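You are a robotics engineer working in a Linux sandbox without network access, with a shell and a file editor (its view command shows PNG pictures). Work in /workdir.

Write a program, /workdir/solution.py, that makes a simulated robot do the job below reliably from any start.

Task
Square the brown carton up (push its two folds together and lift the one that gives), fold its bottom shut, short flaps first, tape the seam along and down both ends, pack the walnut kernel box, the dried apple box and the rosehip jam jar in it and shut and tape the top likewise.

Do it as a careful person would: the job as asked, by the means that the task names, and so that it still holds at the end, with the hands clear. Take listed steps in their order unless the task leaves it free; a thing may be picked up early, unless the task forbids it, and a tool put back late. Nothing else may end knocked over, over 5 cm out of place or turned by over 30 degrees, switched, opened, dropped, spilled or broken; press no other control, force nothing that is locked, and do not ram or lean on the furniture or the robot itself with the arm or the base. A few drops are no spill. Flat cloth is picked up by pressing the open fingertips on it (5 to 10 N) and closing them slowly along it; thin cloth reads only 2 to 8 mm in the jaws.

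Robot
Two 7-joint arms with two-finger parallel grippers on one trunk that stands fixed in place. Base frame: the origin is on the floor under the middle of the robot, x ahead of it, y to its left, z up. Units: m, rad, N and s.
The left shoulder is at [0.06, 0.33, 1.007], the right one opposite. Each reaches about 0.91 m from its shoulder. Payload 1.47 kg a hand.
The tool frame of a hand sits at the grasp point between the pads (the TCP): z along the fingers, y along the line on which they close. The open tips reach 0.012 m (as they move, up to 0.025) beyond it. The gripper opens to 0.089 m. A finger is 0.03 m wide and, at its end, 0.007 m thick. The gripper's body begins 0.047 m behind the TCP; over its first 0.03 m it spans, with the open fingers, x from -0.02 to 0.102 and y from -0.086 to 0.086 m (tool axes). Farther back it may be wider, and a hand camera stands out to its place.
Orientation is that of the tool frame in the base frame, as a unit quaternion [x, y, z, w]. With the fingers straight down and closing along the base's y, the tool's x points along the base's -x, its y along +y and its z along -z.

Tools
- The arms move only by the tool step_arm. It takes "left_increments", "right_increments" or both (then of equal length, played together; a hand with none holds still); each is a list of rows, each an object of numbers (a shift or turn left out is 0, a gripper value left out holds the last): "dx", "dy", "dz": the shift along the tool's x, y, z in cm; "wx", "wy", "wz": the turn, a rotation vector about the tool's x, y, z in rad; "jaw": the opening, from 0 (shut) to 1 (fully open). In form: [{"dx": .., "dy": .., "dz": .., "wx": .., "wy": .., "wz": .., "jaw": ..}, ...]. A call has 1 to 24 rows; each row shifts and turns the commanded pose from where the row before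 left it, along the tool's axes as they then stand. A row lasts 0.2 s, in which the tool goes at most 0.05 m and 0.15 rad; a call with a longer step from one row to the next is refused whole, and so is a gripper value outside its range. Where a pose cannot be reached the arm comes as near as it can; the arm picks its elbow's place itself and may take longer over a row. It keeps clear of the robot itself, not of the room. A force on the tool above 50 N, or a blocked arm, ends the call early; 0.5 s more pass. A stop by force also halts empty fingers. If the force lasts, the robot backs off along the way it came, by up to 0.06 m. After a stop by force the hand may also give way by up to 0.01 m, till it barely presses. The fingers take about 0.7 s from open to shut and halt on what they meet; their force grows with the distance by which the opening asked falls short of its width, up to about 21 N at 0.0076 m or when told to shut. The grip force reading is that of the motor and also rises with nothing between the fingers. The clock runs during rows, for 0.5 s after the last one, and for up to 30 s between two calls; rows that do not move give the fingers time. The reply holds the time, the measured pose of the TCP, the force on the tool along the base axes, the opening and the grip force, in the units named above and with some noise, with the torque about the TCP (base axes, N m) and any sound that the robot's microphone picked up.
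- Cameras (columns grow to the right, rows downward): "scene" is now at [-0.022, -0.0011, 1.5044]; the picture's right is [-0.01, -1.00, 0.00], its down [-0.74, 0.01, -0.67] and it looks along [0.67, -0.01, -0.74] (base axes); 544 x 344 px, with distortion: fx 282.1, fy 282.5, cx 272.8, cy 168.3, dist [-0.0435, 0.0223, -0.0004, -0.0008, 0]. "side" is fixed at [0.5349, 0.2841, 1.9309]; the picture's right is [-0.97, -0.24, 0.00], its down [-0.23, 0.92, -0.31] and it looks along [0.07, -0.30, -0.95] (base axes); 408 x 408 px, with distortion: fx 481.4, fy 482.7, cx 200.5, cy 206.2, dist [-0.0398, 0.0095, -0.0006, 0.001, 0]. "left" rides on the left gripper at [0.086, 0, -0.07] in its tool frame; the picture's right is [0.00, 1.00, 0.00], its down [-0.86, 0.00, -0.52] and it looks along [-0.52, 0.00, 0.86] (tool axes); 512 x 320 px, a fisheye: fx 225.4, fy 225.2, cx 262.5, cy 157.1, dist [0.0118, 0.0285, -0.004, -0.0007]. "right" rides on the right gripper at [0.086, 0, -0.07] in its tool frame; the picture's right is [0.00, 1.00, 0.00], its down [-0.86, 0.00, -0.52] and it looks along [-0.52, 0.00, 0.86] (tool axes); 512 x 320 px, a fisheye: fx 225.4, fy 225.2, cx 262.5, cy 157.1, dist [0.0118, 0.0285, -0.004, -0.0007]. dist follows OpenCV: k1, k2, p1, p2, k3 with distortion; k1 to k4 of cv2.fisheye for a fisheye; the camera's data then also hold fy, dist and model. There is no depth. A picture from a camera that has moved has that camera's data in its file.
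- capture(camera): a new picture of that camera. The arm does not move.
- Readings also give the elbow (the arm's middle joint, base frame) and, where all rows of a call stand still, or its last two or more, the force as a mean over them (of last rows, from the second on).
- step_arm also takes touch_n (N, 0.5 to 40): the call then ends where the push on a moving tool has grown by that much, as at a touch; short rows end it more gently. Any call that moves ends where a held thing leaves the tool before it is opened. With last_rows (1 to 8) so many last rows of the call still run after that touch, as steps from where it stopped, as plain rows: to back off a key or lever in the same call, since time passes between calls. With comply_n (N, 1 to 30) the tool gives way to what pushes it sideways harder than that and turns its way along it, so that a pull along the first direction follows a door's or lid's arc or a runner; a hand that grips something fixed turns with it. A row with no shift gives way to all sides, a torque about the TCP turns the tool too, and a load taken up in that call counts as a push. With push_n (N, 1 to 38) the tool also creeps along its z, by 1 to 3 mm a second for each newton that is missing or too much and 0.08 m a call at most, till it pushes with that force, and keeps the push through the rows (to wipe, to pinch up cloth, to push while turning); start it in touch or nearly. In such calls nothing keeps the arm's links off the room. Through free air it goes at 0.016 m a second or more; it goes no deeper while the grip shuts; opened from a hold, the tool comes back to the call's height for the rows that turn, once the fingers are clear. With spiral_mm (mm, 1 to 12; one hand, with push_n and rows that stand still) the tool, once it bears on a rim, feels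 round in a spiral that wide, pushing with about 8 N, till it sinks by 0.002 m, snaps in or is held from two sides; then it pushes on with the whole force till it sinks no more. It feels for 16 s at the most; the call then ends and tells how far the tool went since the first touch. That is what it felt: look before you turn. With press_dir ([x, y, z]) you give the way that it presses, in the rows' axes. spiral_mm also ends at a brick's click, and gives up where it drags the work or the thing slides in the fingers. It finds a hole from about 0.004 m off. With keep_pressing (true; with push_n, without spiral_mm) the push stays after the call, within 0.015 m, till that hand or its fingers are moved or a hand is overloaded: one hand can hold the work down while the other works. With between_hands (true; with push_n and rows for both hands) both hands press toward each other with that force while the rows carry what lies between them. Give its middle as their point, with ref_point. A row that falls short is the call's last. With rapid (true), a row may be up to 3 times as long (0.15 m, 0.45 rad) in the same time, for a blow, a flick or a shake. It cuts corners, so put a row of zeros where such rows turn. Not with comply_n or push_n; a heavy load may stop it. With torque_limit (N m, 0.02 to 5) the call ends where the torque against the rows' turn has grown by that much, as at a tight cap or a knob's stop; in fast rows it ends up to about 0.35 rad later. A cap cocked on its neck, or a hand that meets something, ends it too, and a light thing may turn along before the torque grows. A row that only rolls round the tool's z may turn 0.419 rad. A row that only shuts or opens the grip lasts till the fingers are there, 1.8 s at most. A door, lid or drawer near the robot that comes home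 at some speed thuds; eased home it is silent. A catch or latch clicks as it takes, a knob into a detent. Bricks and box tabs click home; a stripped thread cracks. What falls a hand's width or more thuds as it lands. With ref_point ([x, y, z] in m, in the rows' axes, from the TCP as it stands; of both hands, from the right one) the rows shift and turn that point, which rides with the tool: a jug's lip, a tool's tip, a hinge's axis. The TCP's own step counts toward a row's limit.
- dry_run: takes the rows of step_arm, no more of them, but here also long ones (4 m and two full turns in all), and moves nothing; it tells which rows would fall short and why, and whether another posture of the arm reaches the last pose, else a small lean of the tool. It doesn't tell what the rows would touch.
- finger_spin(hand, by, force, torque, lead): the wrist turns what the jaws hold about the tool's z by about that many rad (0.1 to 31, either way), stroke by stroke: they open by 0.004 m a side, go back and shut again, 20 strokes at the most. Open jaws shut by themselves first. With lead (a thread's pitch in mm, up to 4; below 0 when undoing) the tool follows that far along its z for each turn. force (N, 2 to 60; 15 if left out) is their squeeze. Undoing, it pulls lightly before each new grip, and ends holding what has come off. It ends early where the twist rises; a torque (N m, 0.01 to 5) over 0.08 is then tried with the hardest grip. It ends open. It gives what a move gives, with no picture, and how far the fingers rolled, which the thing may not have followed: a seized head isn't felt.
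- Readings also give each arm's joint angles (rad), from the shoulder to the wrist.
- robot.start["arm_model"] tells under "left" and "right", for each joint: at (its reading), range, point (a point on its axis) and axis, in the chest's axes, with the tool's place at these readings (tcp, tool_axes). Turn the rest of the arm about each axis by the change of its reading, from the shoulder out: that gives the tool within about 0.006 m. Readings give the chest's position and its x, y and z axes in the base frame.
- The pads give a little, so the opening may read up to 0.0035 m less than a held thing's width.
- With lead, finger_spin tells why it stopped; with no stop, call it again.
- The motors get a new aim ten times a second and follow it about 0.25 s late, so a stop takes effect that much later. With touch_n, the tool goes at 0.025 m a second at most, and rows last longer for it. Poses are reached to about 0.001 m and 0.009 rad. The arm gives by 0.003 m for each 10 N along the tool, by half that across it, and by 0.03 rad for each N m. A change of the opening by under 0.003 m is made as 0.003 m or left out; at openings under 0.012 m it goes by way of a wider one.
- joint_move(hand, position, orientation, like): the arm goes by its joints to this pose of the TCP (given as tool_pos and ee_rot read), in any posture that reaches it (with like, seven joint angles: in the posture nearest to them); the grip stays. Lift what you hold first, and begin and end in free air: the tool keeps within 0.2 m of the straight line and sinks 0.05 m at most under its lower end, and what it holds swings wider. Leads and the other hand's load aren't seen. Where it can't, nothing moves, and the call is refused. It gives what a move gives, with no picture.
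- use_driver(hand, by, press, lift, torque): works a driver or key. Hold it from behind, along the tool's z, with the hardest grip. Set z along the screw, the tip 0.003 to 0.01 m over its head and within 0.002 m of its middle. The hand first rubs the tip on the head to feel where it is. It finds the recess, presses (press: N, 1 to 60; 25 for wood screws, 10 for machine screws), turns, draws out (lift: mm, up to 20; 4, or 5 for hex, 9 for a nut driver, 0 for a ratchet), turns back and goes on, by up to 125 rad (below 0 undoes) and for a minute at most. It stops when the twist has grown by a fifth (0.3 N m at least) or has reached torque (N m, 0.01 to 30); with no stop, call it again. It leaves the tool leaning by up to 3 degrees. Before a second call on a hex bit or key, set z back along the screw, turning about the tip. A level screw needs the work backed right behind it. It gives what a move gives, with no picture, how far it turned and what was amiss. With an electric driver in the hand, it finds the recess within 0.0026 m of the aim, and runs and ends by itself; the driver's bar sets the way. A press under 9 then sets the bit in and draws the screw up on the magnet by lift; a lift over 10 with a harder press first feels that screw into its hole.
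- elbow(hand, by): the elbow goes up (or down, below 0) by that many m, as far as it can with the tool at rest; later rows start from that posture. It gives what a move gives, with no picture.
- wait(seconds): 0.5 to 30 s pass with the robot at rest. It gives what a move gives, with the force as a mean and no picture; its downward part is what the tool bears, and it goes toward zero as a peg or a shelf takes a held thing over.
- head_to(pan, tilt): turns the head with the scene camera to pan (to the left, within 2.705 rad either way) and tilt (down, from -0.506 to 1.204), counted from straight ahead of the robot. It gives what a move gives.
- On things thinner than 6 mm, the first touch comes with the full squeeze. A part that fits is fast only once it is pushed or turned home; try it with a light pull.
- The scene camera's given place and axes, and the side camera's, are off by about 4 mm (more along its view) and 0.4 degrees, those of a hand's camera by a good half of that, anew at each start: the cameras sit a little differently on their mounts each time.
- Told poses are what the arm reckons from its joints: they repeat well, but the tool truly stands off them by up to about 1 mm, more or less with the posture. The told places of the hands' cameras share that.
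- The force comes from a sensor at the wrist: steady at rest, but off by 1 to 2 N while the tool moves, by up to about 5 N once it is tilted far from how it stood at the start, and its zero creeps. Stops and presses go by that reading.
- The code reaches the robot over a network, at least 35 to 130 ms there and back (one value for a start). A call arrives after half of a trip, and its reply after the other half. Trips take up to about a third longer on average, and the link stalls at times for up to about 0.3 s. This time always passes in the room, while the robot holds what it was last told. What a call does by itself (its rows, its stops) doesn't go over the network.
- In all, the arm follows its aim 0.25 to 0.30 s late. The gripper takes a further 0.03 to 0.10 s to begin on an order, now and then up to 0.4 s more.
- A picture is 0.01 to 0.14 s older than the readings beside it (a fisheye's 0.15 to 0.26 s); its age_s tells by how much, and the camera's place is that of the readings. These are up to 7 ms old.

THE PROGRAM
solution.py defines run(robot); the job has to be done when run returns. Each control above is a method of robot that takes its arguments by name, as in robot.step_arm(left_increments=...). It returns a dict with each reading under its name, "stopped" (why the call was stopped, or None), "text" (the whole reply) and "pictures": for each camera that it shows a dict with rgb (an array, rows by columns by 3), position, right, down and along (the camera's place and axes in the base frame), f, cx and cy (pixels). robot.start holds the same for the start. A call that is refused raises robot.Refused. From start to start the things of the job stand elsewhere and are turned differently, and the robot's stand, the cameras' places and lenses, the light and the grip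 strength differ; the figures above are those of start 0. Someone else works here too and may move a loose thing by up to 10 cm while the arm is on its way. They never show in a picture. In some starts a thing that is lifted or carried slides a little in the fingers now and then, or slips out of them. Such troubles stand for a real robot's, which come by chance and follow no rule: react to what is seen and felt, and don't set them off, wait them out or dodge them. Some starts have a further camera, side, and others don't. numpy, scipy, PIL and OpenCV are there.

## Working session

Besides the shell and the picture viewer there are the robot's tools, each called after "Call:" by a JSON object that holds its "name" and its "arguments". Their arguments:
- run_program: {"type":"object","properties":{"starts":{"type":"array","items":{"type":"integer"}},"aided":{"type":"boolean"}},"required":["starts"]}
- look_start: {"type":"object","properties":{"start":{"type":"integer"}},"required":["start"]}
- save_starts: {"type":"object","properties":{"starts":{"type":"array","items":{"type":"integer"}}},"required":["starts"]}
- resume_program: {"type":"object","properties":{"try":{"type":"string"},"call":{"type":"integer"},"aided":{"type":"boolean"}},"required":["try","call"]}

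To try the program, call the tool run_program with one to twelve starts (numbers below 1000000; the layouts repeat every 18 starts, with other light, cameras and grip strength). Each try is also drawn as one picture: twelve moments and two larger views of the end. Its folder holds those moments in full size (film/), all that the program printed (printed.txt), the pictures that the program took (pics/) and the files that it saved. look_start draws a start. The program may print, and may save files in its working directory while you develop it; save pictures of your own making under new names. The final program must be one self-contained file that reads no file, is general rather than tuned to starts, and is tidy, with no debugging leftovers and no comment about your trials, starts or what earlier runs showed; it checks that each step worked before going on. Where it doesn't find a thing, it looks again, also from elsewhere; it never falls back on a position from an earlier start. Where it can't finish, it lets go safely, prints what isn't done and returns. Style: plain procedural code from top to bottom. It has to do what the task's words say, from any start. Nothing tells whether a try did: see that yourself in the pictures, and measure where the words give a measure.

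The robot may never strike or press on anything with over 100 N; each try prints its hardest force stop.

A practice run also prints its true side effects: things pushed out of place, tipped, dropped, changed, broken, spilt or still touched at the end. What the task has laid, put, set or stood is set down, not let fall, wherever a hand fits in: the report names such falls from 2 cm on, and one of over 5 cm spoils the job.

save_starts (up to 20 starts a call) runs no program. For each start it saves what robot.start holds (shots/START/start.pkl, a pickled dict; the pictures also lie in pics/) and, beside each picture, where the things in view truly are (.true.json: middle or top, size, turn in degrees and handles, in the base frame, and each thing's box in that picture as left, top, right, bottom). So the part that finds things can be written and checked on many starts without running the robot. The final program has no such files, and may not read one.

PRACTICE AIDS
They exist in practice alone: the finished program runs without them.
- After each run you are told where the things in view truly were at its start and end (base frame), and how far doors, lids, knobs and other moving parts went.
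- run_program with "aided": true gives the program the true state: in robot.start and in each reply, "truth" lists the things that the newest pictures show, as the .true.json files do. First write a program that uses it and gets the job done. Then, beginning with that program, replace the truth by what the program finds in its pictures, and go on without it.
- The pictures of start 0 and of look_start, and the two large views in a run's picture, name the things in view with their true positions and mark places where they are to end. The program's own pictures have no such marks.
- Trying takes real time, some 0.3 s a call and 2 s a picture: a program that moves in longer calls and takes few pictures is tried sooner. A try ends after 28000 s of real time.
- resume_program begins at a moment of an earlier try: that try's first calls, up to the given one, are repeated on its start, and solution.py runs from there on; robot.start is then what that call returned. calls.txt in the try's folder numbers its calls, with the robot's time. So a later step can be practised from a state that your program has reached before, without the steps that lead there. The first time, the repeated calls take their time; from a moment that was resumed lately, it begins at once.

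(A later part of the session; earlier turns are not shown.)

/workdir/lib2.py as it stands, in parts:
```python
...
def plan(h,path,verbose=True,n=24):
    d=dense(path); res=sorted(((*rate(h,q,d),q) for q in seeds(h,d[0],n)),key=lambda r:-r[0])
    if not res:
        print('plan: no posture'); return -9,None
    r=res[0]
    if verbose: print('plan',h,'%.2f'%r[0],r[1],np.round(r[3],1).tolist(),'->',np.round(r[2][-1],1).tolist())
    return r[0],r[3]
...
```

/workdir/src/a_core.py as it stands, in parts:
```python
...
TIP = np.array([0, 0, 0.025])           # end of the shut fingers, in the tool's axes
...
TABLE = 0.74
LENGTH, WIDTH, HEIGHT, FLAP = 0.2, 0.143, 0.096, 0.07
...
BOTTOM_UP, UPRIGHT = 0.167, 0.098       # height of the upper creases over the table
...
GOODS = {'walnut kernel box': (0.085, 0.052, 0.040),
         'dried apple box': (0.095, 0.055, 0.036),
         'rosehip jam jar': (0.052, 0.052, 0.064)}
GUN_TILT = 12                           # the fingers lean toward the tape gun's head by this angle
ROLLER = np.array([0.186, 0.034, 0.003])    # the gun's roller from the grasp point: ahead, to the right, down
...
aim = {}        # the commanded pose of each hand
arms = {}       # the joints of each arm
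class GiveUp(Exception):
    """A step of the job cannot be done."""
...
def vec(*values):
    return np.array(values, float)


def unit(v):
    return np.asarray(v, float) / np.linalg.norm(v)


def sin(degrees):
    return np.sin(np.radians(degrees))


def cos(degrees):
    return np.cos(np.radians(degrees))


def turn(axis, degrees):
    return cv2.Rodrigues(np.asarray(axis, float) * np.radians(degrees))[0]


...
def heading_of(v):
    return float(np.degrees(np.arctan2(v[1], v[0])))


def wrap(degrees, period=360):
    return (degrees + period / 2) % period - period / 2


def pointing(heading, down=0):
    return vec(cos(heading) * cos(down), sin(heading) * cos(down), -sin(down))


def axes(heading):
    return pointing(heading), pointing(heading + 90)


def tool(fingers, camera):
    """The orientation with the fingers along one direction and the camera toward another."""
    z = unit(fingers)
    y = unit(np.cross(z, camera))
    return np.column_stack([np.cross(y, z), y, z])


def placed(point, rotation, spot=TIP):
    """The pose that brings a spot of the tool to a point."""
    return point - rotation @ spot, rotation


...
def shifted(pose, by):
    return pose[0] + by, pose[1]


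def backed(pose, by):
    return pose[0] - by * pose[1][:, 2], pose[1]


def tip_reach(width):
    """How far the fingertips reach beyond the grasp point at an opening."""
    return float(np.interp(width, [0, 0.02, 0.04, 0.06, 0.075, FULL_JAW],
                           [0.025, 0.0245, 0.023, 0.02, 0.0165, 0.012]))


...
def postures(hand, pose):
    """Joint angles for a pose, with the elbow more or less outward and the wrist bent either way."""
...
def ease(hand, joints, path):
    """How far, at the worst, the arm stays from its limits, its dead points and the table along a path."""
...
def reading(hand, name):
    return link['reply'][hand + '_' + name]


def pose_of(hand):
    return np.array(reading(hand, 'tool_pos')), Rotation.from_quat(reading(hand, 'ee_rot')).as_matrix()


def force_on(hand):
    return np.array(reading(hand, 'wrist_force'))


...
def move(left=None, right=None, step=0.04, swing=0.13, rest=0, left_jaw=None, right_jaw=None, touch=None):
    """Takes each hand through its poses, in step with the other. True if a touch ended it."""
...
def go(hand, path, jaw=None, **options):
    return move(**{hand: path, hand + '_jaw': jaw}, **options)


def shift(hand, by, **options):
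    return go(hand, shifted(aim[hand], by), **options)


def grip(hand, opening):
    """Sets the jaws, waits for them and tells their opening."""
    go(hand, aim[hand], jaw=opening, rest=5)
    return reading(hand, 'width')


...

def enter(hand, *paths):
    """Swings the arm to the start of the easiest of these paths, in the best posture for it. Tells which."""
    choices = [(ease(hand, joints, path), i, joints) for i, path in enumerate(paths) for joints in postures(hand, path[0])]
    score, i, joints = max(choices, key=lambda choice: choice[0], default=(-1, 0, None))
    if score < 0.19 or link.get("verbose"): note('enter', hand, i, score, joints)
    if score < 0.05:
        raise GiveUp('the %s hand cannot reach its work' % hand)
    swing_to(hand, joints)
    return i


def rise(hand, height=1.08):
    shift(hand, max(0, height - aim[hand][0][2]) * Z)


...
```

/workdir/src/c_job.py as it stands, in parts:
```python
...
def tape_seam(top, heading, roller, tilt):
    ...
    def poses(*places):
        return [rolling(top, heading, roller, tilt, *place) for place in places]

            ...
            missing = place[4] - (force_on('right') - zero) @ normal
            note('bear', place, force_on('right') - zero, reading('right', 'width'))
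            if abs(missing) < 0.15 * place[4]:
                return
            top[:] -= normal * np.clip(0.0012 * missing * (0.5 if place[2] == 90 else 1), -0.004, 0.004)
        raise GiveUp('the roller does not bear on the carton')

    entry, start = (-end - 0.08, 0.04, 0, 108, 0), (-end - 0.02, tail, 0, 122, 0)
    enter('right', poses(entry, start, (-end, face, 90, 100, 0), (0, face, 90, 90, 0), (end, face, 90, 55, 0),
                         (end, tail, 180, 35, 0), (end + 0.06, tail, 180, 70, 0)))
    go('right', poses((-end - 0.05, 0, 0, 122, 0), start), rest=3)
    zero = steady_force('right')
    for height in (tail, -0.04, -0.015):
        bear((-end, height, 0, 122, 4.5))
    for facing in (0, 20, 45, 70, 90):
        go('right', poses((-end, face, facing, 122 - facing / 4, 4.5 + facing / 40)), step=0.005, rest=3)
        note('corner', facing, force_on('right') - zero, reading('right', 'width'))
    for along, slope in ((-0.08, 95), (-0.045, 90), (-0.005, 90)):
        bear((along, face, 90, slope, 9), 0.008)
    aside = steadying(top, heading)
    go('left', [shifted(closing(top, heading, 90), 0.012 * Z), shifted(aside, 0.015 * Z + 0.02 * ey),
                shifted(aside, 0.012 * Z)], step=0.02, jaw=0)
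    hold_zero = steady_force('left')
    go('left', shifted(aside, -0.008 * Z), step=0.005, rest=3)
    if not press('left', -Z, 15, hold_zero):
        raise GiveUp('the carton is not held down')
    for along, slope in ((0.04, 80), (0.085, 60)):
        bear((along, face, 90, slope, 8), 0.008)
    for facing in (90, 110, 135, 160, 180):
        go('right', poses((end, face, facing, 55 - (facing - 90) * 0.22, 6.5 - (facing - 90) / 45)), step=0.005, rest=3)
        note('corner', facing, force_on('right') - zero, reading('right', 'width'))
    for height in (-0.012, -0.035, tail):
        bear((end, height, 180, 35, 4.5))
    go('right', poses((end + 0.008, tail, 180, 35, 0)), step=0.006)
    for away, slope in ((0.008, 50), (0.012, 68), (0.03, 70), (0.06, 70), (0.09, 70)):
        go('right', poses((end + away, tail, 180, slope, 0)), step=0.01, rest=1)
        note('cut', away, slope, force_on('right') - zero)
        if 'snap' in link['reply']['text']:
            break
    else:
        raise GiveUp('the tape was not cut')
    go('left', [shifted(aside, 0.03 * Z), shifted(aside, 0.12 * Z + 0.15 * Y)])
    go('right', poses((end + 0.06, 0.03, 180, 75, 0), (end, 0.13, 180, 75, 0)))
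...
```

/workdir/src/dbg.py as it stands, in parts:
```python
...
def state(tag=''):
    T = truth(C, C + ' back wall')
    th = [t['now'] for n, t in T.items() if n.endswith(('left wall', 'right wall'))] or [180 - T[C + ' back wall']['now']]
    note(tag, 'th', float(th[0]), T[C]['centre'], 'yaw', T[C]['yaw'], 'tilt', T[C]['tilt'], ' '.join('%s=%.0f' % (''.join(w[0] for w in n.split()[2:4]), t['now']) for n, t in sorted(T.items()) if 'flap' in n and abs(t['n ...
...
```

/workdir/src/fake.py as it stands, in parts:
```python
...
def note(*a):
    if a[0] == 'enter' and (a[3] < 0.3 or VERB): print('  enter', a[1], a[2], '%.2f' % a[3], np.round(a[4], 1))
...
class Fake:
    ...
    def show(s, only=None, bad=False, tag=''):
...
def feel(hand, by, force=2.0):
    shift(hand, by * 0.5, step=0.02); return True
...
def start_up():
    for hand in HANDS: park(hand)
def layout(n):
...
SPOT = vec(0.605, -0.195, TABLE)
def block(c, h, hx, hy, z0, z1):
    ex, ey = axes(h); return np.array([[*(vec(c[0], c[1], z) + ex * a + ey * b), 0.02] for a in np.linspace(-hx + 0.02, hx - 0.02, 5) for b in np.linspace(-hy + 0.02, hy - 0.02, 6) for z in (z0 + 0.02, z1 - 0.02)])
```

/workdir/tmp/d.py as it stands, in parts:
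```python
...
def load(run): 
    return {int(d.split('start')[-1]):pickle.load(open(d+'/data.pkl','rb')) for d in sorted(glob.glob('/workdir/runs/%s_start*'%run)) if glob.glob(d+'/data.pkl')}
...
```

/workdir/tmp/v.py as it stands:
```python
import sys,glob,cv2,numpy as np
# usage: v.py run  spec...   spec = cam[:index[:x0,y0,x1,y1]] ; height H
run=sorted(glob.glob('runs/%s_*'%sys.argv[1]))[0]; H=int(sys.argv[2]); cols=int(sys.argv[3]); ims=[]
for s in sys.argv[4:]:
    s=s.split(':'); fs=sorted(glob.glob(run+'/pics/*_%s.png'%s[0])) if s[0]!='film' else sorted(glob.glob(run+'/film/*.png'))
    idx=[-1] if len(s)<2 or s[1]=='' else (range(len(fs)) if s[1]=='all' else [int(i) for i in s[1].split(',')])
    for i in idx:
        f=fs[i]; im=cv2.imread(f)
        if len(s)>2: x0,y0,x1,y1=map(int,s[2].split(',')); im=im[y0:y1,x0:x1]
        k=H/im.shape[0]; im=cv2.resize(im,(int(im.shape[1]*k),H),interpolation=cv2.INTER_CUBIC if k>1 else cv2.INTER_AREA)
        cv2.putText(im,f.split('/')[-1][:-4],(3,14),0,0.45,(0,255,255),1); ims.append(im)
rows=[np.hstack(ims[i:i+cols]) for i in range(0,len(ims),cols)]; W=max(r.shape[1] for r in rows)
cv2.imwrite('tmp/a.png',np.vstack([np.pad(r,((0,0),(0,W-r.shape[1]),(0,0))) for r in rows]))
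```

Call:
{"name": "resume_program", "arguments": {"try": "048_start8", "call": 70, "aided": true}}

```text
start 8: the program ran to its end; ended at 285 s after 93 calls; force stops 0; side effects: none; picture: runs/052_start8/film.png
truly, at the start (base frame, m): brown carton middle [0.632, -0.267, 0.742], turned -62.0 degrees; walnut kernel box middle [0.71, 0.066, 0.769], turned 35.0 degrees; brown carton inside top [0.594, -0.286, 0.813], turned -62.0 degrees; dried apple box middle [0.765, -0.012, 0.767], turned 40.0 degrees; rosehip jam jar middle [0.658, 0.142, 0.781], turned 45.0 degrees; brown carton left bottom flap middle [0.547, -0.277, 0.748], turned to 0.0 degrees (shut 90.0, open 0.0); brown carton front bottom flap middle [0.557, -0.306, 0.742], turned to 0.0 degrees (shut 90.0, open 0.0); brown carton back bottom flap middle [0.622, -0.43, 0.751], turned to 0.0 degrees (shut 90.0, open 0.0); brown carton left wall middle [0.618, -0.24, 0.748], turned to 2.0 degrees (shut 90.0, open 0.0); brown carton back wall middle [0.697, -0.391, 0.751], turned to 178.0 degrees (shut 90.0, open 0.0); brown carton left top flap middle [0.688, -0.203, 0.748], turned to 0.0 degrees (shut 90.0, open 0.0); brown carton front top flap middle [0.706, -0.228, 0.742], turned to 0.0 degrees (shut 90.0, open 0.0); brown carton back top flap middle [0.771, -0.352, 0.751], turned to 0.0 degrees (shut 90.0, open 0.0); blue tape gun middle [0.731, -0.63, 0.769], turned 18.0 degrees
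truly, at the end (base frame, m): brown carton middle [0.564, -0.258, 0.859], turned -44.0 degrees; walnut kernel box middle [0.71, 0.066, 0.769], turned 35.0 degrees; brown carton inside top [0.614, -0.207, 0.901], turned -44.0 degrees; dried apple box middle [0.765, -0.012, 0.767], turned 40.0 degrees; rosehip jam jar middle [0.658, 0.142, 0.781], turned 45.0 degrees; blue tape gun middle [0.731, -0.632, 0.769], turned 18.0 degrees; brown carton left bottom flap middle [0.567, -0.163, 0.903], turned to 89.9 degrees (shut 90.0, open 0.0); brown carton back bottom flap middle [0.642, -0.184, 0.907], turned to 90.2 degrees (shut 90.0, open 0.0); brown carton back wall middle [0.667, -0.158, 0.859], turned to 92.2 degrees (shut 90.0, open 0.0); brown carton left wall middle [0.542, -0.138, 0.859], turned to 87.8 degrees (shut 90.0, open 0.0); brown carton front bottom flap middle [0.589, -0.233, 0.907], turned to 90.2 degrees (shut 90.0, open 0.0); brown carton right bottom flap middle [0.664, -0.253, 0.903], turned to 89.9 degrees (shut 90.0, open 0.0); produce board middle [0.712, 0.064, 0.744], turned 35.0 degrees; brown carton left top flap middle [0.542, -0.138, 0.779], turned to 0.0 degrees (shut 90.0, open 0.0); brown carton back top flap middle [0.666, -0.159, 0.775], turned to 1.8 degrees (shut 90.0, open 0.0); brown carton right wall middle [0.689, -0.279, 0.859], turned to 87.8 degrees (shut 90.0, open 0.0)
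truly, parts that move: brown carton left bottom flap turns from 90 (shut) to 0 (open) degrees: 0 at the start, 0 to 90 on the way, 89.9 at the end; brown carton front bottom flap turns from 90 (shut) to 0 (open) degrees: 0 at the start, -1.5 to 90.3 on the way, 90.2 at the end; brown carton back bottom flap turns from 90 (shut) to 0 (open) degrees: 0 at the start, -1.4 to 90.3 on the way, 90.2 at the end; brown carton left wall turns from 90 (shut) to 0 (open) degrees: 2 at the start, 2 to 88 on the way, 87.8 at the end; brown carton back wall turns from 90 (shut) to 0 (open) degrees: 178 at the start, 92 to 178 on the way, 92.2 at the end; brown carton left top flap turns from 90 (shut) to 0 (open) degrees: 0 at the start, 0 to 0 on the way, 0 at the end; brown carton front top flap turns from 90 (shut) to 0 (open) degrees: 0 at the start, -0.5 to 2.1 on the way, 0.2 at the end; brown carton back top flap turns from 90 (shut) to 0 (open) degrees: 0 at the start, 0 to 3.7 on the way, 1.8 at the end
.5] [3.4 -3.2 -0.1000] 0.0220
#46 !! tape_seam:747/bear:733 step_arm heard: rip F [-3.0 3.0 12.0] [3.0 -3.0 -5.0]
#46 bear [-0.102 -0.0400 0 122 4.5] [2.8 -3.1 -0.500] 0.0220
#47 !! tape_seam:747/bear:733 step_arm heard: rip F [-3.0 3.0 12.0] [3.0 -3.0 -5.0]
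#47 bear [-0.102 -0.0150 0 122 4.5] [2.5 -2.7 -0.400] 0.0220
#48 !! tape_seam:747/bear:733 step_arm heard: rip F [-3.0 3.0 12.0] [4.0 -3.0 -4.0]
#48 bear [-0.102 -0.0150 0 122 4.5] [3.1 -3.3 0.0000] 0.0220
#49 !! tape_seam:749 step_arm heard: rip F [-3.0 3.0 12.0] [3.0 -2.0 -2.0]
#49 corner 0 [2.1 -2.3 3.0] 0.0220
#50 corner 20 [2.3 -2.1 1.4] 0.0220
#51 corner 45 [2.0 -1.7 1.5] 0.0220
#52 corner 70 [2.3 -1.8 2.0] 0.0220
#53 corner 90 [2.2 -2.7 1.9] 0.0220
#54 bear [-0.0800 0.0020 90 95 9] [6.6 -5.9 8.9] 0.0236
#55 !! tape_seam:752/bear:733 step_arm heard: rip F [-3.0 3.0 12.0] [1.000 -1.000 4.0]
#55 bear [-0.0450 0.0020 90 90 9] [0.1000 -0.700 8.2] 0.0224
#56 !! tape_seam:752/bear:733 step_arm heard: rip F [-3.0 3.0 12.0] [1.000 -1.000 4.0]
#56 bear [-0.0050 0.0020 90 90 9] [0.400 -0.700 8.7] 0.0220
#61 !! tape_seam:761/bear:733 step_arm heard: rip, rip F [-6.0 2.0 14.0] [1.000 -0.0000 3.0]
#61 bear [0.0400 0.0020 90 80 8] [0.700 -0.500 7.8] 0.0220
#62 !! tape_seam:761/bear:733 step_arm heard: rip, rip F [-5.0 2.0 14.0] [1.000 -1.000 4.0]
#62 bear [0.0850 0.0020 90 60 8] [0.600 -0.600 8.1] 0.0220
#63 corner 90 [-0.900 1.100 0.900] 0.0220
#64 corner 110 [0.1000 0.0000 0.1000] 0.0220
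#65 corner 135 [-0.200 0.0000 0.1000] 0.0220
#66 corner 160 [-0.200 0.100 0.0000] 0.0220
#67 corner 180 [-1.200 1.100 0.700] 0.0220
#68 !! tape_seam:766/bear:733 step_arm heard: rip F [-4.0 -0.0000 13.0] [-2.0 3.0 -4.0]
#68 bear [0.102 -0.0120 180 35 4.5] [-3.0 3.1 0.0000] 0.0220
#69 !! tape_seam:766/bear:733 step_arm heard: rip F [-4.0 -0.0000 14.0] [-2.0 2.0 -5.0]
#69 bear [0.102 -0.0350 180 35 4.5] [-2.6 2.5 -0.1000] 0.0220
#70 bear [0.102 -0.0350 180 35 4.5] [-3.4 3.1 0.500] 0.0220
#71 !! tape_seam:766/bear:733 step_arm heard: rip F [-4.0 -1.000 13.0] [-3.0 3.0 -4.0]
#71 bear [0.102 -0.0620 180 35 4.5] [-3.2 3.1 0.500] 0.0220
#73 cut 0.0080 50 [-0.300 0.200 0.0000]
#74 cut 0.0120 68 [-5.5 5.9 6.0]
#75 cut 0.0300 70 [0.0000 -0.200 -0.300]
#76 cut 0.0600 70 [-0.300 0.100 -0.1000]
#77 !! tape_seam:769 step_arm heard: snap F [-4.0 -0.0000 13.0] [0.0000 0.0000 -5.0]
#77 cut 0.0900 70 [-0.200 0.100 -0.1000]
#81 in hand 15.2 -0.0050 0.0025 28.1
#93 end th 87.8 [0.564 -0.258 0.859] yaw -44.0 tilt 90 bb=90 bt=2 fb=90 lb=90 rb=90
```

```bash
cd /workdir; head -12 runs/052_start8/printed.txt | cut -c1-150; ls runs/052_start8/; grep -n "" runs/052_start8/calls.txt | sed -n '100,175p' | cut -c1-60 | awk 'NR%6==0'; python3 tmp/v.py 052 420 2 scene:-1:140,90,380,240 scene:-1
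```

```text
#1  th 87.1 [0.566 -0.256 0.859] yaw -42.0 tilt 90 lb=52 rb=50
#19  th 87.8 [0.563 -0.257 0.859] yaw -44.0 tilt 90 bb=90 bt=4 fb=90 lb=90 rb=90
#25 in hand 13.2 -0.0050 0.0015 28.1
#33 in hand 31.5 0.0037 0.0020 26.7
#37 seat [1.3 -0.100 2.1]
#40 in hand 17.0 -0.0037 0.0023 27.6
#44 bear [-0.102 -0.0620 0 122 4.5] [3.8 -3.6 0.400] 0.0220
#45 bear [-0.102 -0.0620 0 122 4.5] [3.4 -3.2 -0.1000] 0.0220
#46 !! tape_seam:747/bear:733 step_arm heard: rip F [-3.0 3.0 12.0] [3.0 -3.0 -5.0]
#46 bear [-0.102 -0.0400 0 122 4.5] [2.8 -3.1 -0.500] 0.0220
#47 !! tape_seam:747/bear:733 step_arm heard: rip F [-3.0 3.0 12.0] [3.0 -3.0 -5.0]
#47 bear [-0.102 -0.0150 0 122 4.5] [2.5 -2.7 -0.400] 0.0220
calls.txt
data.pkl
film
film.png
pics
printed.txt
solution.py
trace.txt
105:105 179.9 s step_arm
111:111 189.4 s joint_move
117:117 200.6 s step_arm
123:123 212.4 s step_arm
129:129 225.8 s step_arm
135:135 241.2 s step_arm
141:141 252.6 s step_arm
147:147 261.8 s step_arm
153:153 270.6 s joint_move
159:159 281.3 s step_arm
```

View /workdir/tmp/a.png

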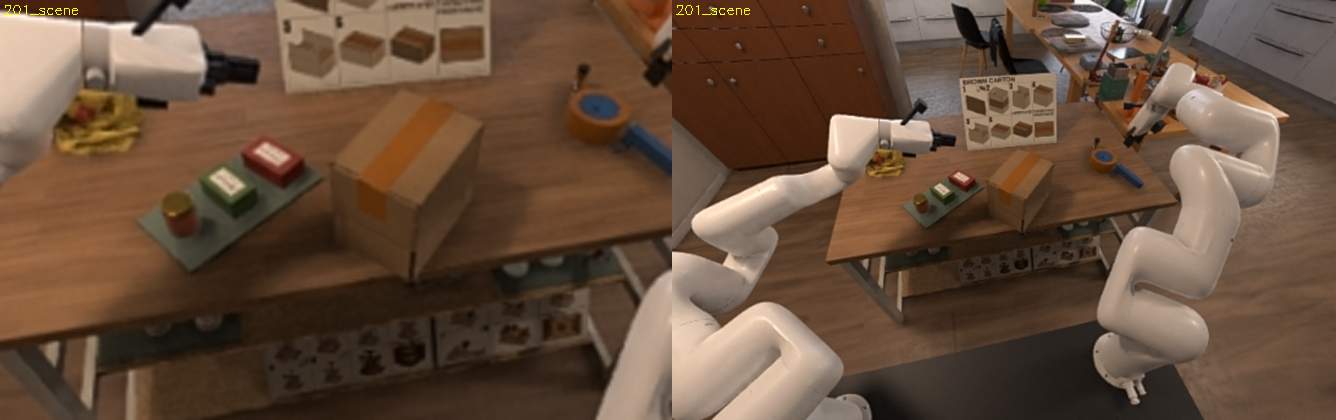

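```bash
cd /workdir
cat > tmp/g2.py <<'E'
import json,glob,numpy as np
for s in range(18):
    T={}
    for f in glob.glob('shots/%d/pics/*.true.json'%s):
        d=json.load(open(f)); d=d if isinstance(d,list) else d.get('things',d)
        for t in d: T[t['name']]=t
    out=[]
    for n in ('walnut kernel box','dried apple box','rosehip jam jar','produce board'):
        if n not in T: out.append('-'); continue
        c=np.array(T[n].get('centre',T[n].get('middle'))); r=c[:2]-(0.06,0.33); y=T[n]['yaw']
        out.append('%s(%.2f,%.2f) r%.2f a%3d'%(n[0],c[0],c[1],np.linalg.norm(r),(y-np.degrees(np.arctan2(r[1],r[0]))+90)%180-90))
    print(s,' '.join(out),[ (n,np.round(t['centre'][:2],2).tolist()) for n,t in T.items() if not any(k in n for k in ('carton','box','jar','board','gun'))])
E
python3 tmp/g2.py; cat src/fake.py | head -70; cat tmp/f1.py
```

```text
0 w(0.63,0.18) r0.59 a  0 d(0.60,0.09) r0.59 a 14 r(0.65,0.27) r0.59 a  1 - []
1 w(0.69,0.06) r0.69 a-19 d(0.75,0.13) r0.72 a-21 r(0.63,-0.01) r0.66 a -2 - []
2 w(0.60,0.24) r0.55 a  9 d(0.60,0.14) r0.57 a 24 r(0.60,0.33) r0.54 a 10 p(0.60,0.23) r0.55 a 10 []
3 w(0.76,0.14) r0.72 a  9 d(0.75,0.05) r0.74 a 22 r(0.76,0.24) r0.71 a 12 - []
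4 w(0.71,0.20) r0.66 a 13 d(0.71,0.10) r0.69 a 26 r(0.70,0.29) r0.65 a 15 p(0.71,0.19) r0.66 a 13 []
5 w(0.73,0.19) r0.69 a 56 d(0.67,0.25) r0.61 a 57 r(0.80,0.12) r0.77 a 69 - []
6 w(0.72,0.14) r0.69 a 10 d(0.73,0.23) r0.68 a  8 r(0.71,0.05) r0.71 a 27 - []
7 w(0.82,0.16) r0.77 a-65 d(0.91,0.18) r0.86 a-62 r(0.73,0.14) r0.69 a-52 - []
8 w(0.71,0.07) r0.70 a 57 d(0.77,-0.01) r0.78 a 65 r(0.66,0.14) r0.63 a 62 - []
9 w(0.78,0.16) r0.74 a  0 d(0.76,0.07) r0.74 a 11 r(0.80,0.25) r0.75 a  2 - []
10 w(0.66,0.13) r0.64 a-63 d(0.57,0.11) r0.55 a-53 r(0.76,0.14) r0.72 a-56 p(0.66,0.13) r0.63 a-63 []
11 w(0.70,0.22) r0.65 a 40 d(0.65,0.30) r0.59 a 38 r(0.74,0.14) r0.71 a 56 - []
12 w(0.71,0.03) r0.72 a-74 d(0.62,0.05) r0.62 a-67 r(0.80,0.02) r0.80 a-66 - []
13 w(0.71,0.09) r0.70 a  8 d(0.69,-0.01) r0.72 a 21 r(0.73,0.18) r0.69 a 10 - []
14 w(0.65,0.15) r0.62 a-11 d(0.61,0.07) r0.61 a  3 r(0.69,0.23) r0.64 a -9 - []
15 w(0.77,0.10) r0.74 a -8 d(0.73,0.02) r0.74 a  5 r(0.81,0.19) r0.76 a -4 p(0.77,0.10) r0.74 a -6 []
16 w(0.77,0.09) r0.75 a 31 d(0.80,-0.01) r0.81 a 43 r(0.75,0.18) r0.71 a 35 - []
17 w(0.70,0.09) r0.69 a-45 d(0.79,0.13) r0.76 a-45 r(0.62,0.06) r0.62 a-30 - []
import re, pickle, sys, json, traceback
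src = open('/workdir/src/a_core.py').read()
job = open('/workdir/src/c_job.py').read()
job = re.sub(r'raise GiveUp\(.*\)', 'pass', job).replace('for _ in range(6):', 'for _ in ():')
exec(compile(src, 'core', 'exec')); exec(compile(job, 'job', 'exec'))
np.set_printoptions(precision=3, suppress=True, linewidth=200)
def note(*a):
    if a[0] == 'enter' and (a[3] < 0.3 or VERB): print('  enter', a[1], a[2], '%.2f' % a[3], np.round(a[4], 1))
VERB = False; link["verbose"] = True
def hand_sph(w, gun=False):
    t = tip_reach(w); s = []
    for g in (1, -1):
        for x in (0.008, -0.008):
            for z in (t - 0.006, t - 0.022, t - 0.038): s.append((x, g * (w / 2 + 0.002), z, 0.007))
        s += [(0, g * (0.024 + 0.42 * w), -0.035, 0.015), (0, g * (0.037 + 0.4 * w), -0.06, 0.014), (0, g * 0.022, -0.075, 0.03), (0, g * 0.018, -0.115, 0.035)]
    s += [(0, 0, z, 0.043) for z in (-0.15, -0.19, -0.24, -0.29)] + [(-0.04, 0, -0.098, 0.02), (0.092, 0, -0.078, 0.02), (0.06, 0, -0.1, 0.012)]
    n0 = len(s)
    if gun: s += [(-x, 0, 0, 0.018) for x in (0, 0.03, 0.06, 0.085)] + [(0.092 + 0.028 * np.cos(a), -0.026 + 0.028 * np.sin(a), 0.003, 0.03) for a in np.arange(6) * 1.047] + [(x, 0.025, z, 0.014) for x in (0.15, 0.175) for z in (-0.014, 0.02)]
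    s = np.array(s); s[n0:, :3] = s[n0:, :3] @ turn(Y, GUN_TILT)
    return s
def arm_sph(h, q, w, gun):
    (p, R), P, A = forward(h, q); s = hand_sph(w, gun); o = [np.c_[p + s[:, :3] @ R.T, s[:, 3]]]
    knee = P[5] + A[4] * ((P[3] - P[5]) @ A[4]) * 0.65
    for a, b, r in ((P[6], P[5], 0.05), (P[5], knee, 0.048), (knee, P[3], 0.055), (P[3], P[2] * 0.7 + P[1] * 0.3, 0.06), (P[2] * 0.7 + P[1] * 0.3, P[1], 0.062)):
        o.append([[*(a + (b - a) * k), r] for k in np.linspace(0, 1, 5)])
    return np.vstack(o), P[3]
def gap(a, b): return (np.linalg.norm(a[:, None, :3] - b[None, :, :3], axis=2) - a[:, None, 3] - b[None, :, 3]).min()
def swivel(h, q):
    _, P, A = forward(h, q); S = P[1]; a = unit(P[5] - S); e = P[3] - S; e = e - a * (e @ a); up = unit(Z - a * a[2]); out = np.cross(up, a) * (1 if h == 'left' else -1)
    return np.degrees(np.arctan2(e @ out, e @ up))
def posture(h, pose, phi, seed):
    q, m = solve(h, pose, np.array(seed, float), 80)
    for _ in range(80):
        (p, R), P, A = forward(h, q); J = np.vstack([np.cross(A, p - P).T, A.T]); n = np.linalg.svd(J)[2][-1]
        d = (swivel(h, q + 0.01 * n) - swivel(h, q)) / 0.01; e = phi - swivel(h, q)
        if abs(e) < 1: break
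        q, m = solve(h, pose, q + n * np.clip(e / d, -0.1, 0.1))
    return q
class Fake:
    class Refused(Exception): pass
    def __init__(s, n=0):
        s.start = pickle.load(open('/workdir/shots/%d/start.pkl' % n, 'rb')); read_arms(s.start)
        s.q = {h: np.array(s.start[h + '_joint angles']) for h in HANDS}; s.w = dict(left=FULL_JAW, right=FULL_JAW)
        s.cmd = {h: forward(h, s.q[h])[0] for h in HANDS}; s.gun = False; s.carton = np.zeros((0, 4)); s.phi = {}; s.log = []; s.things = np.zeros((0, 4))
        link.update(robot=s, reply=s.reply()); aim.update({h: pose_of(h) for h in HANDS})
    def reply(s):
        r = dict(stopped=None, text='snap')
        for h in HANDS:
            p, R = forward(h, s.q[h])[0]
            r.update({h + '_tool_pos': p, h + '_ee_rot': Rotation.from_matrix(R).as_quat(), h + '_wrist_force': np.zeros(3), h + '_wrist_torque': np.zeros(3), h + '_width': s.w[h], h + '_joint angles': s.q[h].copy()})
        return r
    def rate(s, hs, miss, free=False):
        fr = [f for f in traceback.extract_stack() if f.filename == 'job']
        who = '%s:%d' % (fr[0].name[:12], fr[-1].lineno) if fr else '-'
        S = {h: arm_sph(h, s.q[h], s.w[h], s.gun and h == 'right') for h in HANDS}; g = gap(S['left'][0], S['right'][0])
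        for h in hs:
            lo, hi = arms[h]['limits'].T; m = np.minimum(s.q[h] - lo, hi - s.q[h]); a = S[h][0][-25:]
            over = a[a[:, 0] + a[:, 3] > 0.51]; body = a[:-10]
            s.log.append(dict(who=who, h=h, q=s.q[h].copy(), lim=m.min(), j=m.argmin() + 1, miss=miss[h], gap=g, el=S[h][1], low=(over[:, 2] - over[:, 3]).min() - TABLE if len(over) else 1,
                              trunk=(np.hypot(np.maximum(0, a[:, 0] - 0.0), np.maximum(0, np.abs(a[:, 1]) - 0.1)) - a[:, 3])[:-5].min(), things=gap(S[h][0], s.things) if len(s.things) else 1, swing=min(gap(S[h][0], s.carton) if len(s.carton) else 1, (S[h][0][:, 2] - S[h][0][:, 3]).min() - TABLE - 0.03, 0.88 - (S[h][0][:, 0] + S[h][0][:, 3]).max()) if free else 1))
    def step_arm(s, left_increments=None, right_increments=None, **k):
        rows = {h: r for h, r in zip(HANDS, (left_increments, right_increments)) if r}
        for i in range(len(next(iter(rows.values())))):
            miss = {}
            for h in rows:
                r = rows[h][i]; p, R = old = s.cmd[h]
                s.cmd[h] = p + R @ vec(r['dx'], r['dy'], r['dz']) / 100, R @ Rotation.from_rotvec([r['wx'], r['wy'], r['wz']]).as_matrix()
                if 'jaw' in r: s.w[h] = r['jaw'] * FULL_JAW
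                for part in (0.5, 1): s.q[h], miss[h] = solve(h, between(old, s.cmd[h], part), s.q[h])
                if s.phi.get(h) is not None: s.q[h] = posture(h, s.cmd[h], s.phi[h], s.q[h])
exec(open('src/fake.py').read())
for n in range(18):
    R=Fake(n); start_up()
    fold,h,gun,goods,R.things=layout(n); ex,ey=axes(h)
    print(n,'h %.0f'%h,end=' ')
    try:
        fold=push_folds(fold,h,[g[0] for g in goods.values()]); h=0; print(fold); R.carton=block(fold-0.16*axes(h)[1],h,0.12,0.16,0.74,0.81); overbend_walls(fold); 
        R.carton=block(fold-0.1*axes(h)[1],h,0.12,0.11,0.74,0.885); stand_carton(fold-0.1*axes(h)[1]+0.072*Z,h,SPOT,50)
        top=SPOT+BOTTOM_UP*Z; R.carton=block(SPOT,50,0.075,0.1,0.74,0.98)
        if n==0:
            reach_flaps(top,50); fold_short_flaps(top,50); fold_long_flaps(top,50,0); R.carton=block(SPOT,50,0.075,0.1,0.74,0.91)
            hold=take_gun(*gun); R.gun=True
            tape_seam(top,50,ROLLER); put_gun_back(hold)
        else: take_gun(*gun)
    except GiveUp as e: print(e)
    R.show('left',True); R.show('right',True)
```

```bash
cd /workdir; python3 - <<'E'
s=open('/workdir/src/c_job.py').read()
s=s.replace("""    for facing in (0, 20, 45, 70, 90):
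        go('right', poses((-end, face, facing, 122 - facing / 4, 4.5 + facing / 40)), step=0.005, rest=3)
        note('corner', facing, force_on('right') - zero, reading('right', 'width'))
    for along, slope in ((-0.08, 95), (-0.045, 90), (-0.005, 90)):""","""    for place in ((-end, -0.003, 10, 118, 4), (-end, 0, 35, 95, 3.5), (-end, face, 60, 82, 3.5), (-end, face, 90, 80, 4), (-0.094, face, 90, 80, 5)):
        go('right', poses(place), step=0.005, swing=0.08, rest=3)
        note('corner', place, force_on('right') - zero, reading('right', 'width'))
    for along, slope in ((-0.085, 80), (-0.045, 85), (-0.005, 90)):""")
s=s.replace("(-end, face, 90, 100, 0), (0, face, 90, 90, 0)","(-end, face, 90, 80, 0), (0, face, 90, 90, 0)")
s=s.replace("((0.008, 50), (0.012, 68), (0.03, 70), (0.06, 70), (0.09, 70))","((0.012, 45), (0.03, 62), (0.06, 70), (0.09, 70), (0.11, 70))")
s+='''

# ---------------------------------------------------------------- turning the carton over

def turn_over(place, heading, spot, spot_heading):
    """Takes the carton between the hands by its ends and rolls it over on the right fingertips, on to the work spot."""
    depth, opening = 0.05, 0.07
    start, high, end = place + (BOTTOM_UP - depth) * Z, spot + 0.165 * Z, spot + (depth - 0.002) * Z

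    def left(middle, heading, away, angle):
        ey = axes(heading)[1]
        return placed(middle + (LENGTH / 2 + away) * ey, tool(-ey, turn(ey, angle) @ Z), tip_reach(opening) * Z)

    def right(middle, heading, away):
        ey = axes(heading)[1]
        return placed(middle - (LENGTH / 2 + away) * ey, tool(pointing(heading + 40, 40), -ey), TIP - 0.015 * X)

    squeeze = -0.002
    ways = [[left(start + 0.15 * Z, heading, 0.04, way), left(start, heading, 0.025, way), left(start, heading, squeeze, way)]
            + [left(high, spot_heading, squeeze, way * part) for part in (1, 0.75, 0.5, 0.25, 0)]
            + [left(end, spot_heading, squeeze, 0)] for way in (180, -180)]
    lefts = ways[enter('left', *ways)]
    rights = [right(start + 0.15 * Z, heading, 0.04), right(start, heading, 0.025), right(start, heading, squeeze)] \\
        + [right(high, spot_heading, squeeze)] * 5 + [right(end, spot_heading, squeeze)]
    enter('right', rights)
    move(lefts[1], rights[1], left_jaw=opening, right_jaw=0, rest=3)
    zero = force_on('right')
    move(lefts[2], rights[2], step=0.005, rest=3)
    note('squeeze', force_on('right') - zero)
    ey = axes(heading)[1]
    for _ in range(5):
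        missing = 5 + (force_on('right') - zero) @ ey
        if missing < 1:
            break
        rights = [shifted(pose, 0.001 * missing * ey) for pose in rights]
        go('right', rights[2], step=0.003, rest=3)
        note('squeeze', force_on('right') - zero)
    else:
        raise GiveUp('the carton is not between the hands')
    for i in range(3, 8):
        move(lefts[i], rights[i], step=0.015, swing=0.1, rest=2)
        note('roll', i, force_on('right') - zero); state()
    move(lefts[8], rights[8], step=0.012, rest=2)
    note('down', force_on('right') - zero); state()
    ey = axes(spot_heading)[1]
    move(shifted(lefts[8], 0.03 * ey), shifted(rights[8], -0.03 * ey), step=0.01)
    move(shifted(lefts[8], 0.04 * ey + 0.22 * Z), shifted(rights[8], -0.04 * ey + 0.22 * Z))


# ---------------------------------------------------------------- packing

def splaying(top, heading, angle):
    """The pose in which the right hand has the edge of the near long flap between its fingers."""
    ex, ey = axes(heading)
    outward = ex * sin(angle) + Z * cos(angle)
    return top - WIDTH / 2 * ex + 0.062 * outward - 0.058 * ey, tool(-outward, -ey)


def hold_open(top, heading):
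    """Bends the near long flap outward with the right hand, and holds the carton down by it."""
    pinch = splaying(top, heading, 0)
    enter('right', [shifted(pinch, 0.12 * Z), pinch, splaying(top, heading, SPLAY / 2), splaying(top, heading, SPLAY)])
    go('right', shifted(pinch, 0.045 * Z), jaw=0.04, rest=1)
    go('right', pinch, step=0.015)
    if not 0.002 < grip('right', 0) < 0.007:
        raise GiveUp('the long flap was missed')
    zero = force_on('right')
    down = -0.005 * Z
    shift('right', down, step=0.003, rest=3)
    note('open', force_on('right') - zero)
    for angle in np.linspace(0, SPLAY, 5)[1:]:
        go('right', shifted(splaying(top, heading, angle), down * (1 - sin(angle)) + 0.003 * axes(heading)[0]), step=0.01, swing=0.06, rest=3)
        note('open', angle, force_on('right') - zero); state()


def let_flap_go(top, heading):
    go('right', [shifted(splaying(top, heading, angle), -0.004 * Z) for angle in (-65, -50, -38)], step=0.01, swing=0.06)
    grip('right', 0.03)
    go('right', backed(aim['right'], 0.06), step=0.02)
    rise('right')


def inside(floor, heading, along, height, opening):
    """The pose of the left hand with its fingertips at a height over the carton's bottom."""
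    ex, ey = axes(heading)
    return placed(floor + along * ey - 0.004 * ex + height * Z,
                  tool(-Z * cos(PACKING_LEAN) - ey * sin(PACKING_LEAN), -ex), tip_reach(opening) * Z)


def pinches(name, top, heading):
    """Ways down to a thing for the left hand, with the lean that the thing would keep in it; the most upright first."""
    outward = top - arms['left']['points'][1]
    headings = [heading] if GOODS[name][0] > GOODS[name][1] else heading_of(outward) + vec(0, 45, -45)
    for pitch, roll, skew in ((0, 0, 0), (0, 6, 0), (7, 6, 0), (14, 0, 0), (14, 10, 0), (14, 12, 12), (25, 0, 0), (25, 12, 12),
                              (35, 12, 22), (45, 12, 25)):
        ways = []
        for heading in headings:
            off = wrap(heading_of(outward) - heading, 180)
            ahead, aside = axes(heading_of(outward) - off + np.clip(off, -skew, skew))
            fingers = (ahead * sin(pitch) - Z * cos(pitch)) * cos(roll) + aside * np.sign(off) * sin(roll)
            for side in (1, -1):
                rotation = tool(fingers, side * (ahead * cos(pitch) + Z * sin(pitch)))
                pose = placed(top - PINCH * Z, rotation, tip_reach(GOODS[name][1]) * Z)
                ways.append([shifted(pose, 0.2 * Z - 0.03 * unit(outward)), shifted(pose, 0.06 * Z), pose])
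        yield pitch, ways


def pick_up(name, top, heading):
    """Lifts one of the goods by its top. Tells by how much the fingers lean against it."""
    for pitch, ways in pinches(name, top, heading):
        if plan('left', ways)[0] > 0.2:
            break
    way = ways[enter('left', *ways)]
    note('pick', name, pitch)
    go('left', way[1], jaw=GOODS[name][1] + 0.026, rest=1)
    go('left', way[2], step=0.015)
    if abs(grip('left', 0) - GOODS[name][1]) > 0.006:
        raise GiveUp('the %s was missed' % name)
    go('left', way[1::-1], step=0.025)
    return pitch


def pack(name, floor, heading, along, push_to):
    """Sets the held thing on the carton's bottom, and slides it toward an end with the shut fingers."""
    width, height = GOODS[name][1:]
    down = [inside(floor, heading, along + 0.02, 0.23, width), inside(floor, heading, along, 0.13, width),
            inside(floor, heading, along, height + 0.012, width)]
    enter('left', down)
    go('left', down[1:], step=0.02, rest=3)
    note('in', force_on('left'))
    if not feel('left', -0.035 * Z, 2.5):
        raise GiveUp('the %s did not come to rest' % name)
    note('rest', pose_of('left')[0][2] - down[2][0][2] + 0.012, force_on('left'))
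    grip('left', width + 0.012)
    go('left', inside(floor, heading, along, height + 0.025, width), step=0.015)
    if push_to is not None:
        behind = along - np.sign(push_to - along) * (width / 2 + 0.018)
        go('left', inside(floor, heading, behind, height + 0.025, 0), jaw=0, step=0.006, rest=2)
        go('left', inside(floor, heading, behind, 0.022, 0), step=0.012, rest=3)
        zero = force_on('left')
        go('left', inside(floor, heading, push_to, 0.022, 0), step=0.008, rest=3)
        note('pushed', force_on('left') - zero)
        go('left', [inside(floor, heading, 0.7 * push_to, 0.024, 0), inside(floor, heading, 0, 0.07, 0)], step=0.015)
    go('left', down[1::-1], step=0.03)
'''
open('/workdir/src/c_job.py','w').write(s)
s=open('/workdir/src/a_core.py').read()
s=s.replace('''def enter(hand, *paths):
    """Swings the arm to the start of the easiest of these paths, in the best posture for it. Tells which."""
    choices = [(ease(hand, joints, path), i, joints) for i, path in enumerate(paths) for joints in postures(hand, path[0])]
    score, i, joints = max(choices, key=lambda choice: choice[0], default=(-1, 0, None))
''','''def plan(hand, paths):
    """The ease of the easiest of these paths, its number and the best posture to begin it in."""
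    choices = [(ease(hand, joints, path), i, joints) for i, path in enumerate(paths) for joints in postures(hand, path[0])]
    return max(choices, key=lambda choice: choice[0], default=(-1, 0, None))


def enter(hand, *paths):
    """Swings the arm to the start of the easiest of these paths, in the best posture for it. Tells which."""
    score, i, joints = plan(hand, paths)
''')
s=s.replace("GUN_TILT = 12 ","PINCH, PACKING_LEAN, SPLAY = 0.015, 13, -82\nGUN_TILT = 12 ")
open('/workdir/src/a_core.py','w').write(s)
E
sed -n 70,200p src/fake.py
```

```text
                if s.phi.get(h) is not None: s.q[h] = posture(h, s.cmd[h], s.phi[h], s.q[h])
            s.rate(rows, miss)
        return s.reply()
    def joint_move(s, hand, position, orientation, like):
        s.cmd[hand] = np.array(position), Rotation.from_quat(orientation).as_matrix()
        q0 = s.q[hand]
        for part in np.linspace(0, 1, 5)[1:]: s.q[hand] = q0 + (np.array(like) - q0) * part; s.rate([hand], {hand: 0}, True)
        return s.reply()
    def elbow(s, hand, by):
        z0 = forward(hand, s.q[hand])[1][3][2]
        for _ in range(60):
            (p, R), P, A = forward(hand, s.q[hand]); J = np.vstack([np.cross(A, p - P).T, A.T]); n = np.linalg.svd(J)[2][-1]
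            rise = np.cross(A[:3], P[3] - P[:3])[:, 2] @ n[:3]
            if abs(rise) < 0.01 or (P[3][2] - z0 - by) * by > 0: break
            s.q[hand], _ = solve(hand, s.cmd[hand], s.q[hand] + n * 0.05 * np.sign(rise * by))
        s.rate([hand], {hand: 0}); return s.reply()
    def head_to(s, **k): return s.reply()
    def show(s, only=None, bad=False, tag=''):
        groups = []
        for e in s.log:
            g = [x for x in groups[-2:] if (x[0]['who'], x[0]['h']) == (e['who'], e['h'])]
            g[0].append(e) if g else groups.append([e])
        for g in groups:
            w = {k: min(e[k] for e in g) for k in ('lim', 'gap', 'low', 'trunk', 'things', 'swing')}; miss = max(e['miss'] for e in g); q4 = min(e['q'][3] for e in g); e = g[-1]
            flags = ''.join(' %s=%.3f' % (k, w[k]) + ('(j%d)' % min(g, key=lambda e: e['lim'])['j'] if k == 'lim' else '') for k, t in dict(lim=0.2, gap=0.015, low=0.03, trunk=0.13, things=0.01, swing=0.03).items() if w[k] < t) + (' MISS=%.3f' % miss if miss > 1e-3 else '') + (' q4=%.2f' % q4 if q4 < 0.7 else '')
            if (only and e['h'] != only) or (bad and not flags) or (not flags and len(g) < 6): continue
            print(tag, e['who'], e['h'][0], ' '.join('%.1f' % x for x in e['q']), 'el', ' '.join('%.2f' % x for x in e['el']), 'phi %.0f' % swivel(e['h'], e['q']), flags)
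def feel(hand, by, force=2.0):
    shift(hand, by * 0.5, step=0.02); return True
def press(*a, **k): return True
def start_up():
    for hand in HANDS: park(hand)
def layout(n):
    T = {}
    for cam in ('scene', 'side', 'left', 'right'):
        try: T.update({t['name']: t for t in json.load(open('/workdir/shots/%d/pics/000_%s.true.json' % (n, cam)))['things']})
        except FileNotFoundError: pass
    import glob
    for f in glob.glob('/workdir/runs/041_start%d/truth.pkl' % n): T.update(pickle.load(open(f, 'rb')))
    if 'brown carton' in T: h = T['brown carton']['yaw'] + 90; fold = np.array(T['brown carton']['centre']) + 0.1 * axes(h)[1]
    else: b = T['brown carton back wall']; h = heading_of(-np.array(b['axis'])); fold = np.array(b['centre']) + 0.24 * axes(h)[1]
    fold[2] = TABLE
    g = T.get('blue tape gun') or dict(centre=[0.72, -0.55, 0.77], yaw=0); u, v = axes(g['yaw']); p = np.array(g['centre']) - 0.054 * u - 0.019 * v; p[2] = 0.772
    goods = {k: (np.array(T[k]['centre']), T[k]['yaw']) for k in GOODS}
    sph = np.array([[*(c + pointing(y) * d), 0.033] for k, (c, y) in goods.items() for d in ((-0.02, 0.02) if 'box' in k else (0,))])
    return fold, h, (p, g['yaw']), goods, sph
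SPOT = vec(0.605, -0.195, TABLE)

def block(c, h, hx, hy, z0, z1):
    ex, ey = axes(h); return np.array([[*(vec(c[0], c[1], z) + ex * a + ey * b), 0.02] for a in np.linspace(-hx + 0.02, hx - 0.02, 5) for b in np.linspace(-hy + 0.02, hy - 0.02, 6) for z in (z0 + 0.02, z1 - 0.02)])
```

```bash
cd /workdir; cat > tmp/f2.py <<'E'
exec(open('src/fake.py').read())
def state(): pass
_note=note
def note(*a):
    if a[0]=='pick': print(a[1][:6],a[2],end=' ')
    else: _note(*a)
R=Fake(8); start_up()
R.carton=block(SPOT,50,0.075,0.1,0.74,0.91)
turn_over(vec(.615,-.207,TABLE),46,SPOT,50); R.show()
top=SPOT+UPRIGHT*Z; floor=SPOT+0.006*Z
for lean in (8,10,13,16):
    PACKING_LEAN=lean
    print(lean,['%.2f'%plan('left',[[inside(floor,50,a+0.02,0.23,.055),inside(floor,50,a,0.13,.055),inside(floor,50,a,0.02,.055),inside(floor,50,b,0.02,0)]])[0] for a,b in((-.008,-.052),(-0.028,0.018),(-.008,-.008))])
PACKING_LEAN=13
for n in range(18):
    R=Fake(n); start_up(); fold,h,gun,goods,things=layout(n); R.carton=block(SPOT,50,0.075,0.1,0.74,0.91)
    print(n,end=' ')
    hold_open(top,50)
    for k,(a,b) in zip(GOODS,((-.008,.03),(-.028,-.037),(-.006,None))):
        c,y=goods[k]; pick_up(k,c+GOODS[k][2]/2*Z,y); pack(k,floor,50,a,b)
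    let_flap_go(top,50); print()
    R.show(bad=True)
E
python3 tmp/f2.py 2>&1 | cut -c1-150 | head -120
```

```text
  enter left 0 0.20 [-0.1  0.9  1.1  2.3  0.  -1.3  2.4]
 - l -1.3 0.2 0.8 1.7 -0.2 1.5 -0.4 el 0.13 0.42 1.28 phi 12  trunk=0.108
 - r -1.3 0.2 0.8 1.7 -0.2 1.5 -0.4 el 0.13 -0.42 1.28 phi 12 
 turn_over:360 l -0.1 0.9 1.1 2.3 0.0 -1.3 2.4 el 0.30 0.30 1.18 phi 42 
 turn_over:363 r -0.7 1.0 0.9 0.9 0.2 1.5 0.5 el 0.29 -0.46 1.14 phi 42 
 turn_over:364 l 0.1 1.3 0.8 2.1 -0.3 -1.4 2.4 el 0.35 0.26 1.06 phi 51 
 turn_over:364 r -0.7 1.1 0.8 1.2 0.2 1.2 0.3 el 0.29 -0.48 1.12 phi 41 
 turn_over:366 l 0.1 1.3 0.8 2.0 -0.3 -1.3 2.4 el 0.35 0.26 1.05 phi 51 
 turn_over:366 r -0.8 1.0 0.9 1.4 0.2 1.1 0.3 el 0.27 -0.49 1.14 phi 40 
 turn_over:374 r -0.8 0.9 0.9 1.5 0.2 1.0 0.3 el 0.26 -0.49 1.15 phi 39 
 turn_over:379 l 0.9 0.9 -0.1 2.1 0.2 -1.4 0.1 el 0.22 0.12 1.15 phi -6  trunk=0.123
 turn_over:379 r -0.8 0.9 0.9 1.5 0.2 1.1 0.3 el 0.26 -0.48 1.17 phi 39 
 turn_over:381 l 0.9 1.3 -0.1 1.8 0.2 -1.5 0.1 el 0.24 0.10 1.05 phi -8  lim=0.170(j6) trunk=0.124
 turn_over:381 r -0.8 1.1 0.9 1.5 0.2 1.0 0.2 el 0.29 -0.49 1.12 phi 41 
 turn_over:384 l 0.9 1.2 -0.1 1.9 0.2 -1.6 0.1 el 0.24 0.10 1.05 phi -7  lim=0.087(j6) trunk=0.130
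 turn_over:385 l 1.0 0.5 -0.1 2.4 0.2 -1.3 0.0 el 0.17 0.18 1.24 phi -4  lim=0.105(j6) trunk=0.121
 turn_over:385 r -0.7 0.9 0.9 1.1 0.2 1.4 0.5 el 0.28 -0.46 1.16 phi 41 
8 ['-1.00', '-1.00', '-1.00']
10 ['-1.00', '-1.00', '-1.00']
13 ['-1.00', '-1.00', '0.06']
16 ['-1.00', '-1.00', '0.39']
0 walnut 0   enter left 0 0.07 [ 0.7  1.   0.2  0.5 -0.2  1.4 -1.4]
dried  0 Traceback (most recent call last):
  File "/workdir/tmp/f2.py", line 20, in <module>
    c,y=goods[k]; pick_up(k,c+GOODS[k][2]/2*Z,y); pack(k,floor,50,a,b)
                                                  ~~~~^^^^^^^^^^^^^^^^
  File "job", line 466, in pack
  File "core", line 345, in enter
  File "/workdir/tmp/f2.py", line 6, in note
    else: _note(*a)
          ~~~~~^^^^
  File "<string>", line 8, in note
    return _wrapfunc(a, 'round', decimals=decimals, out=out)
    return _wrapit(obj, method, *args, **kwds)
    result = getattr(arr, method)(*args, **kwds)
TypeError: unsupported operand type(s) for *: 'NoneType' and 'float'
```

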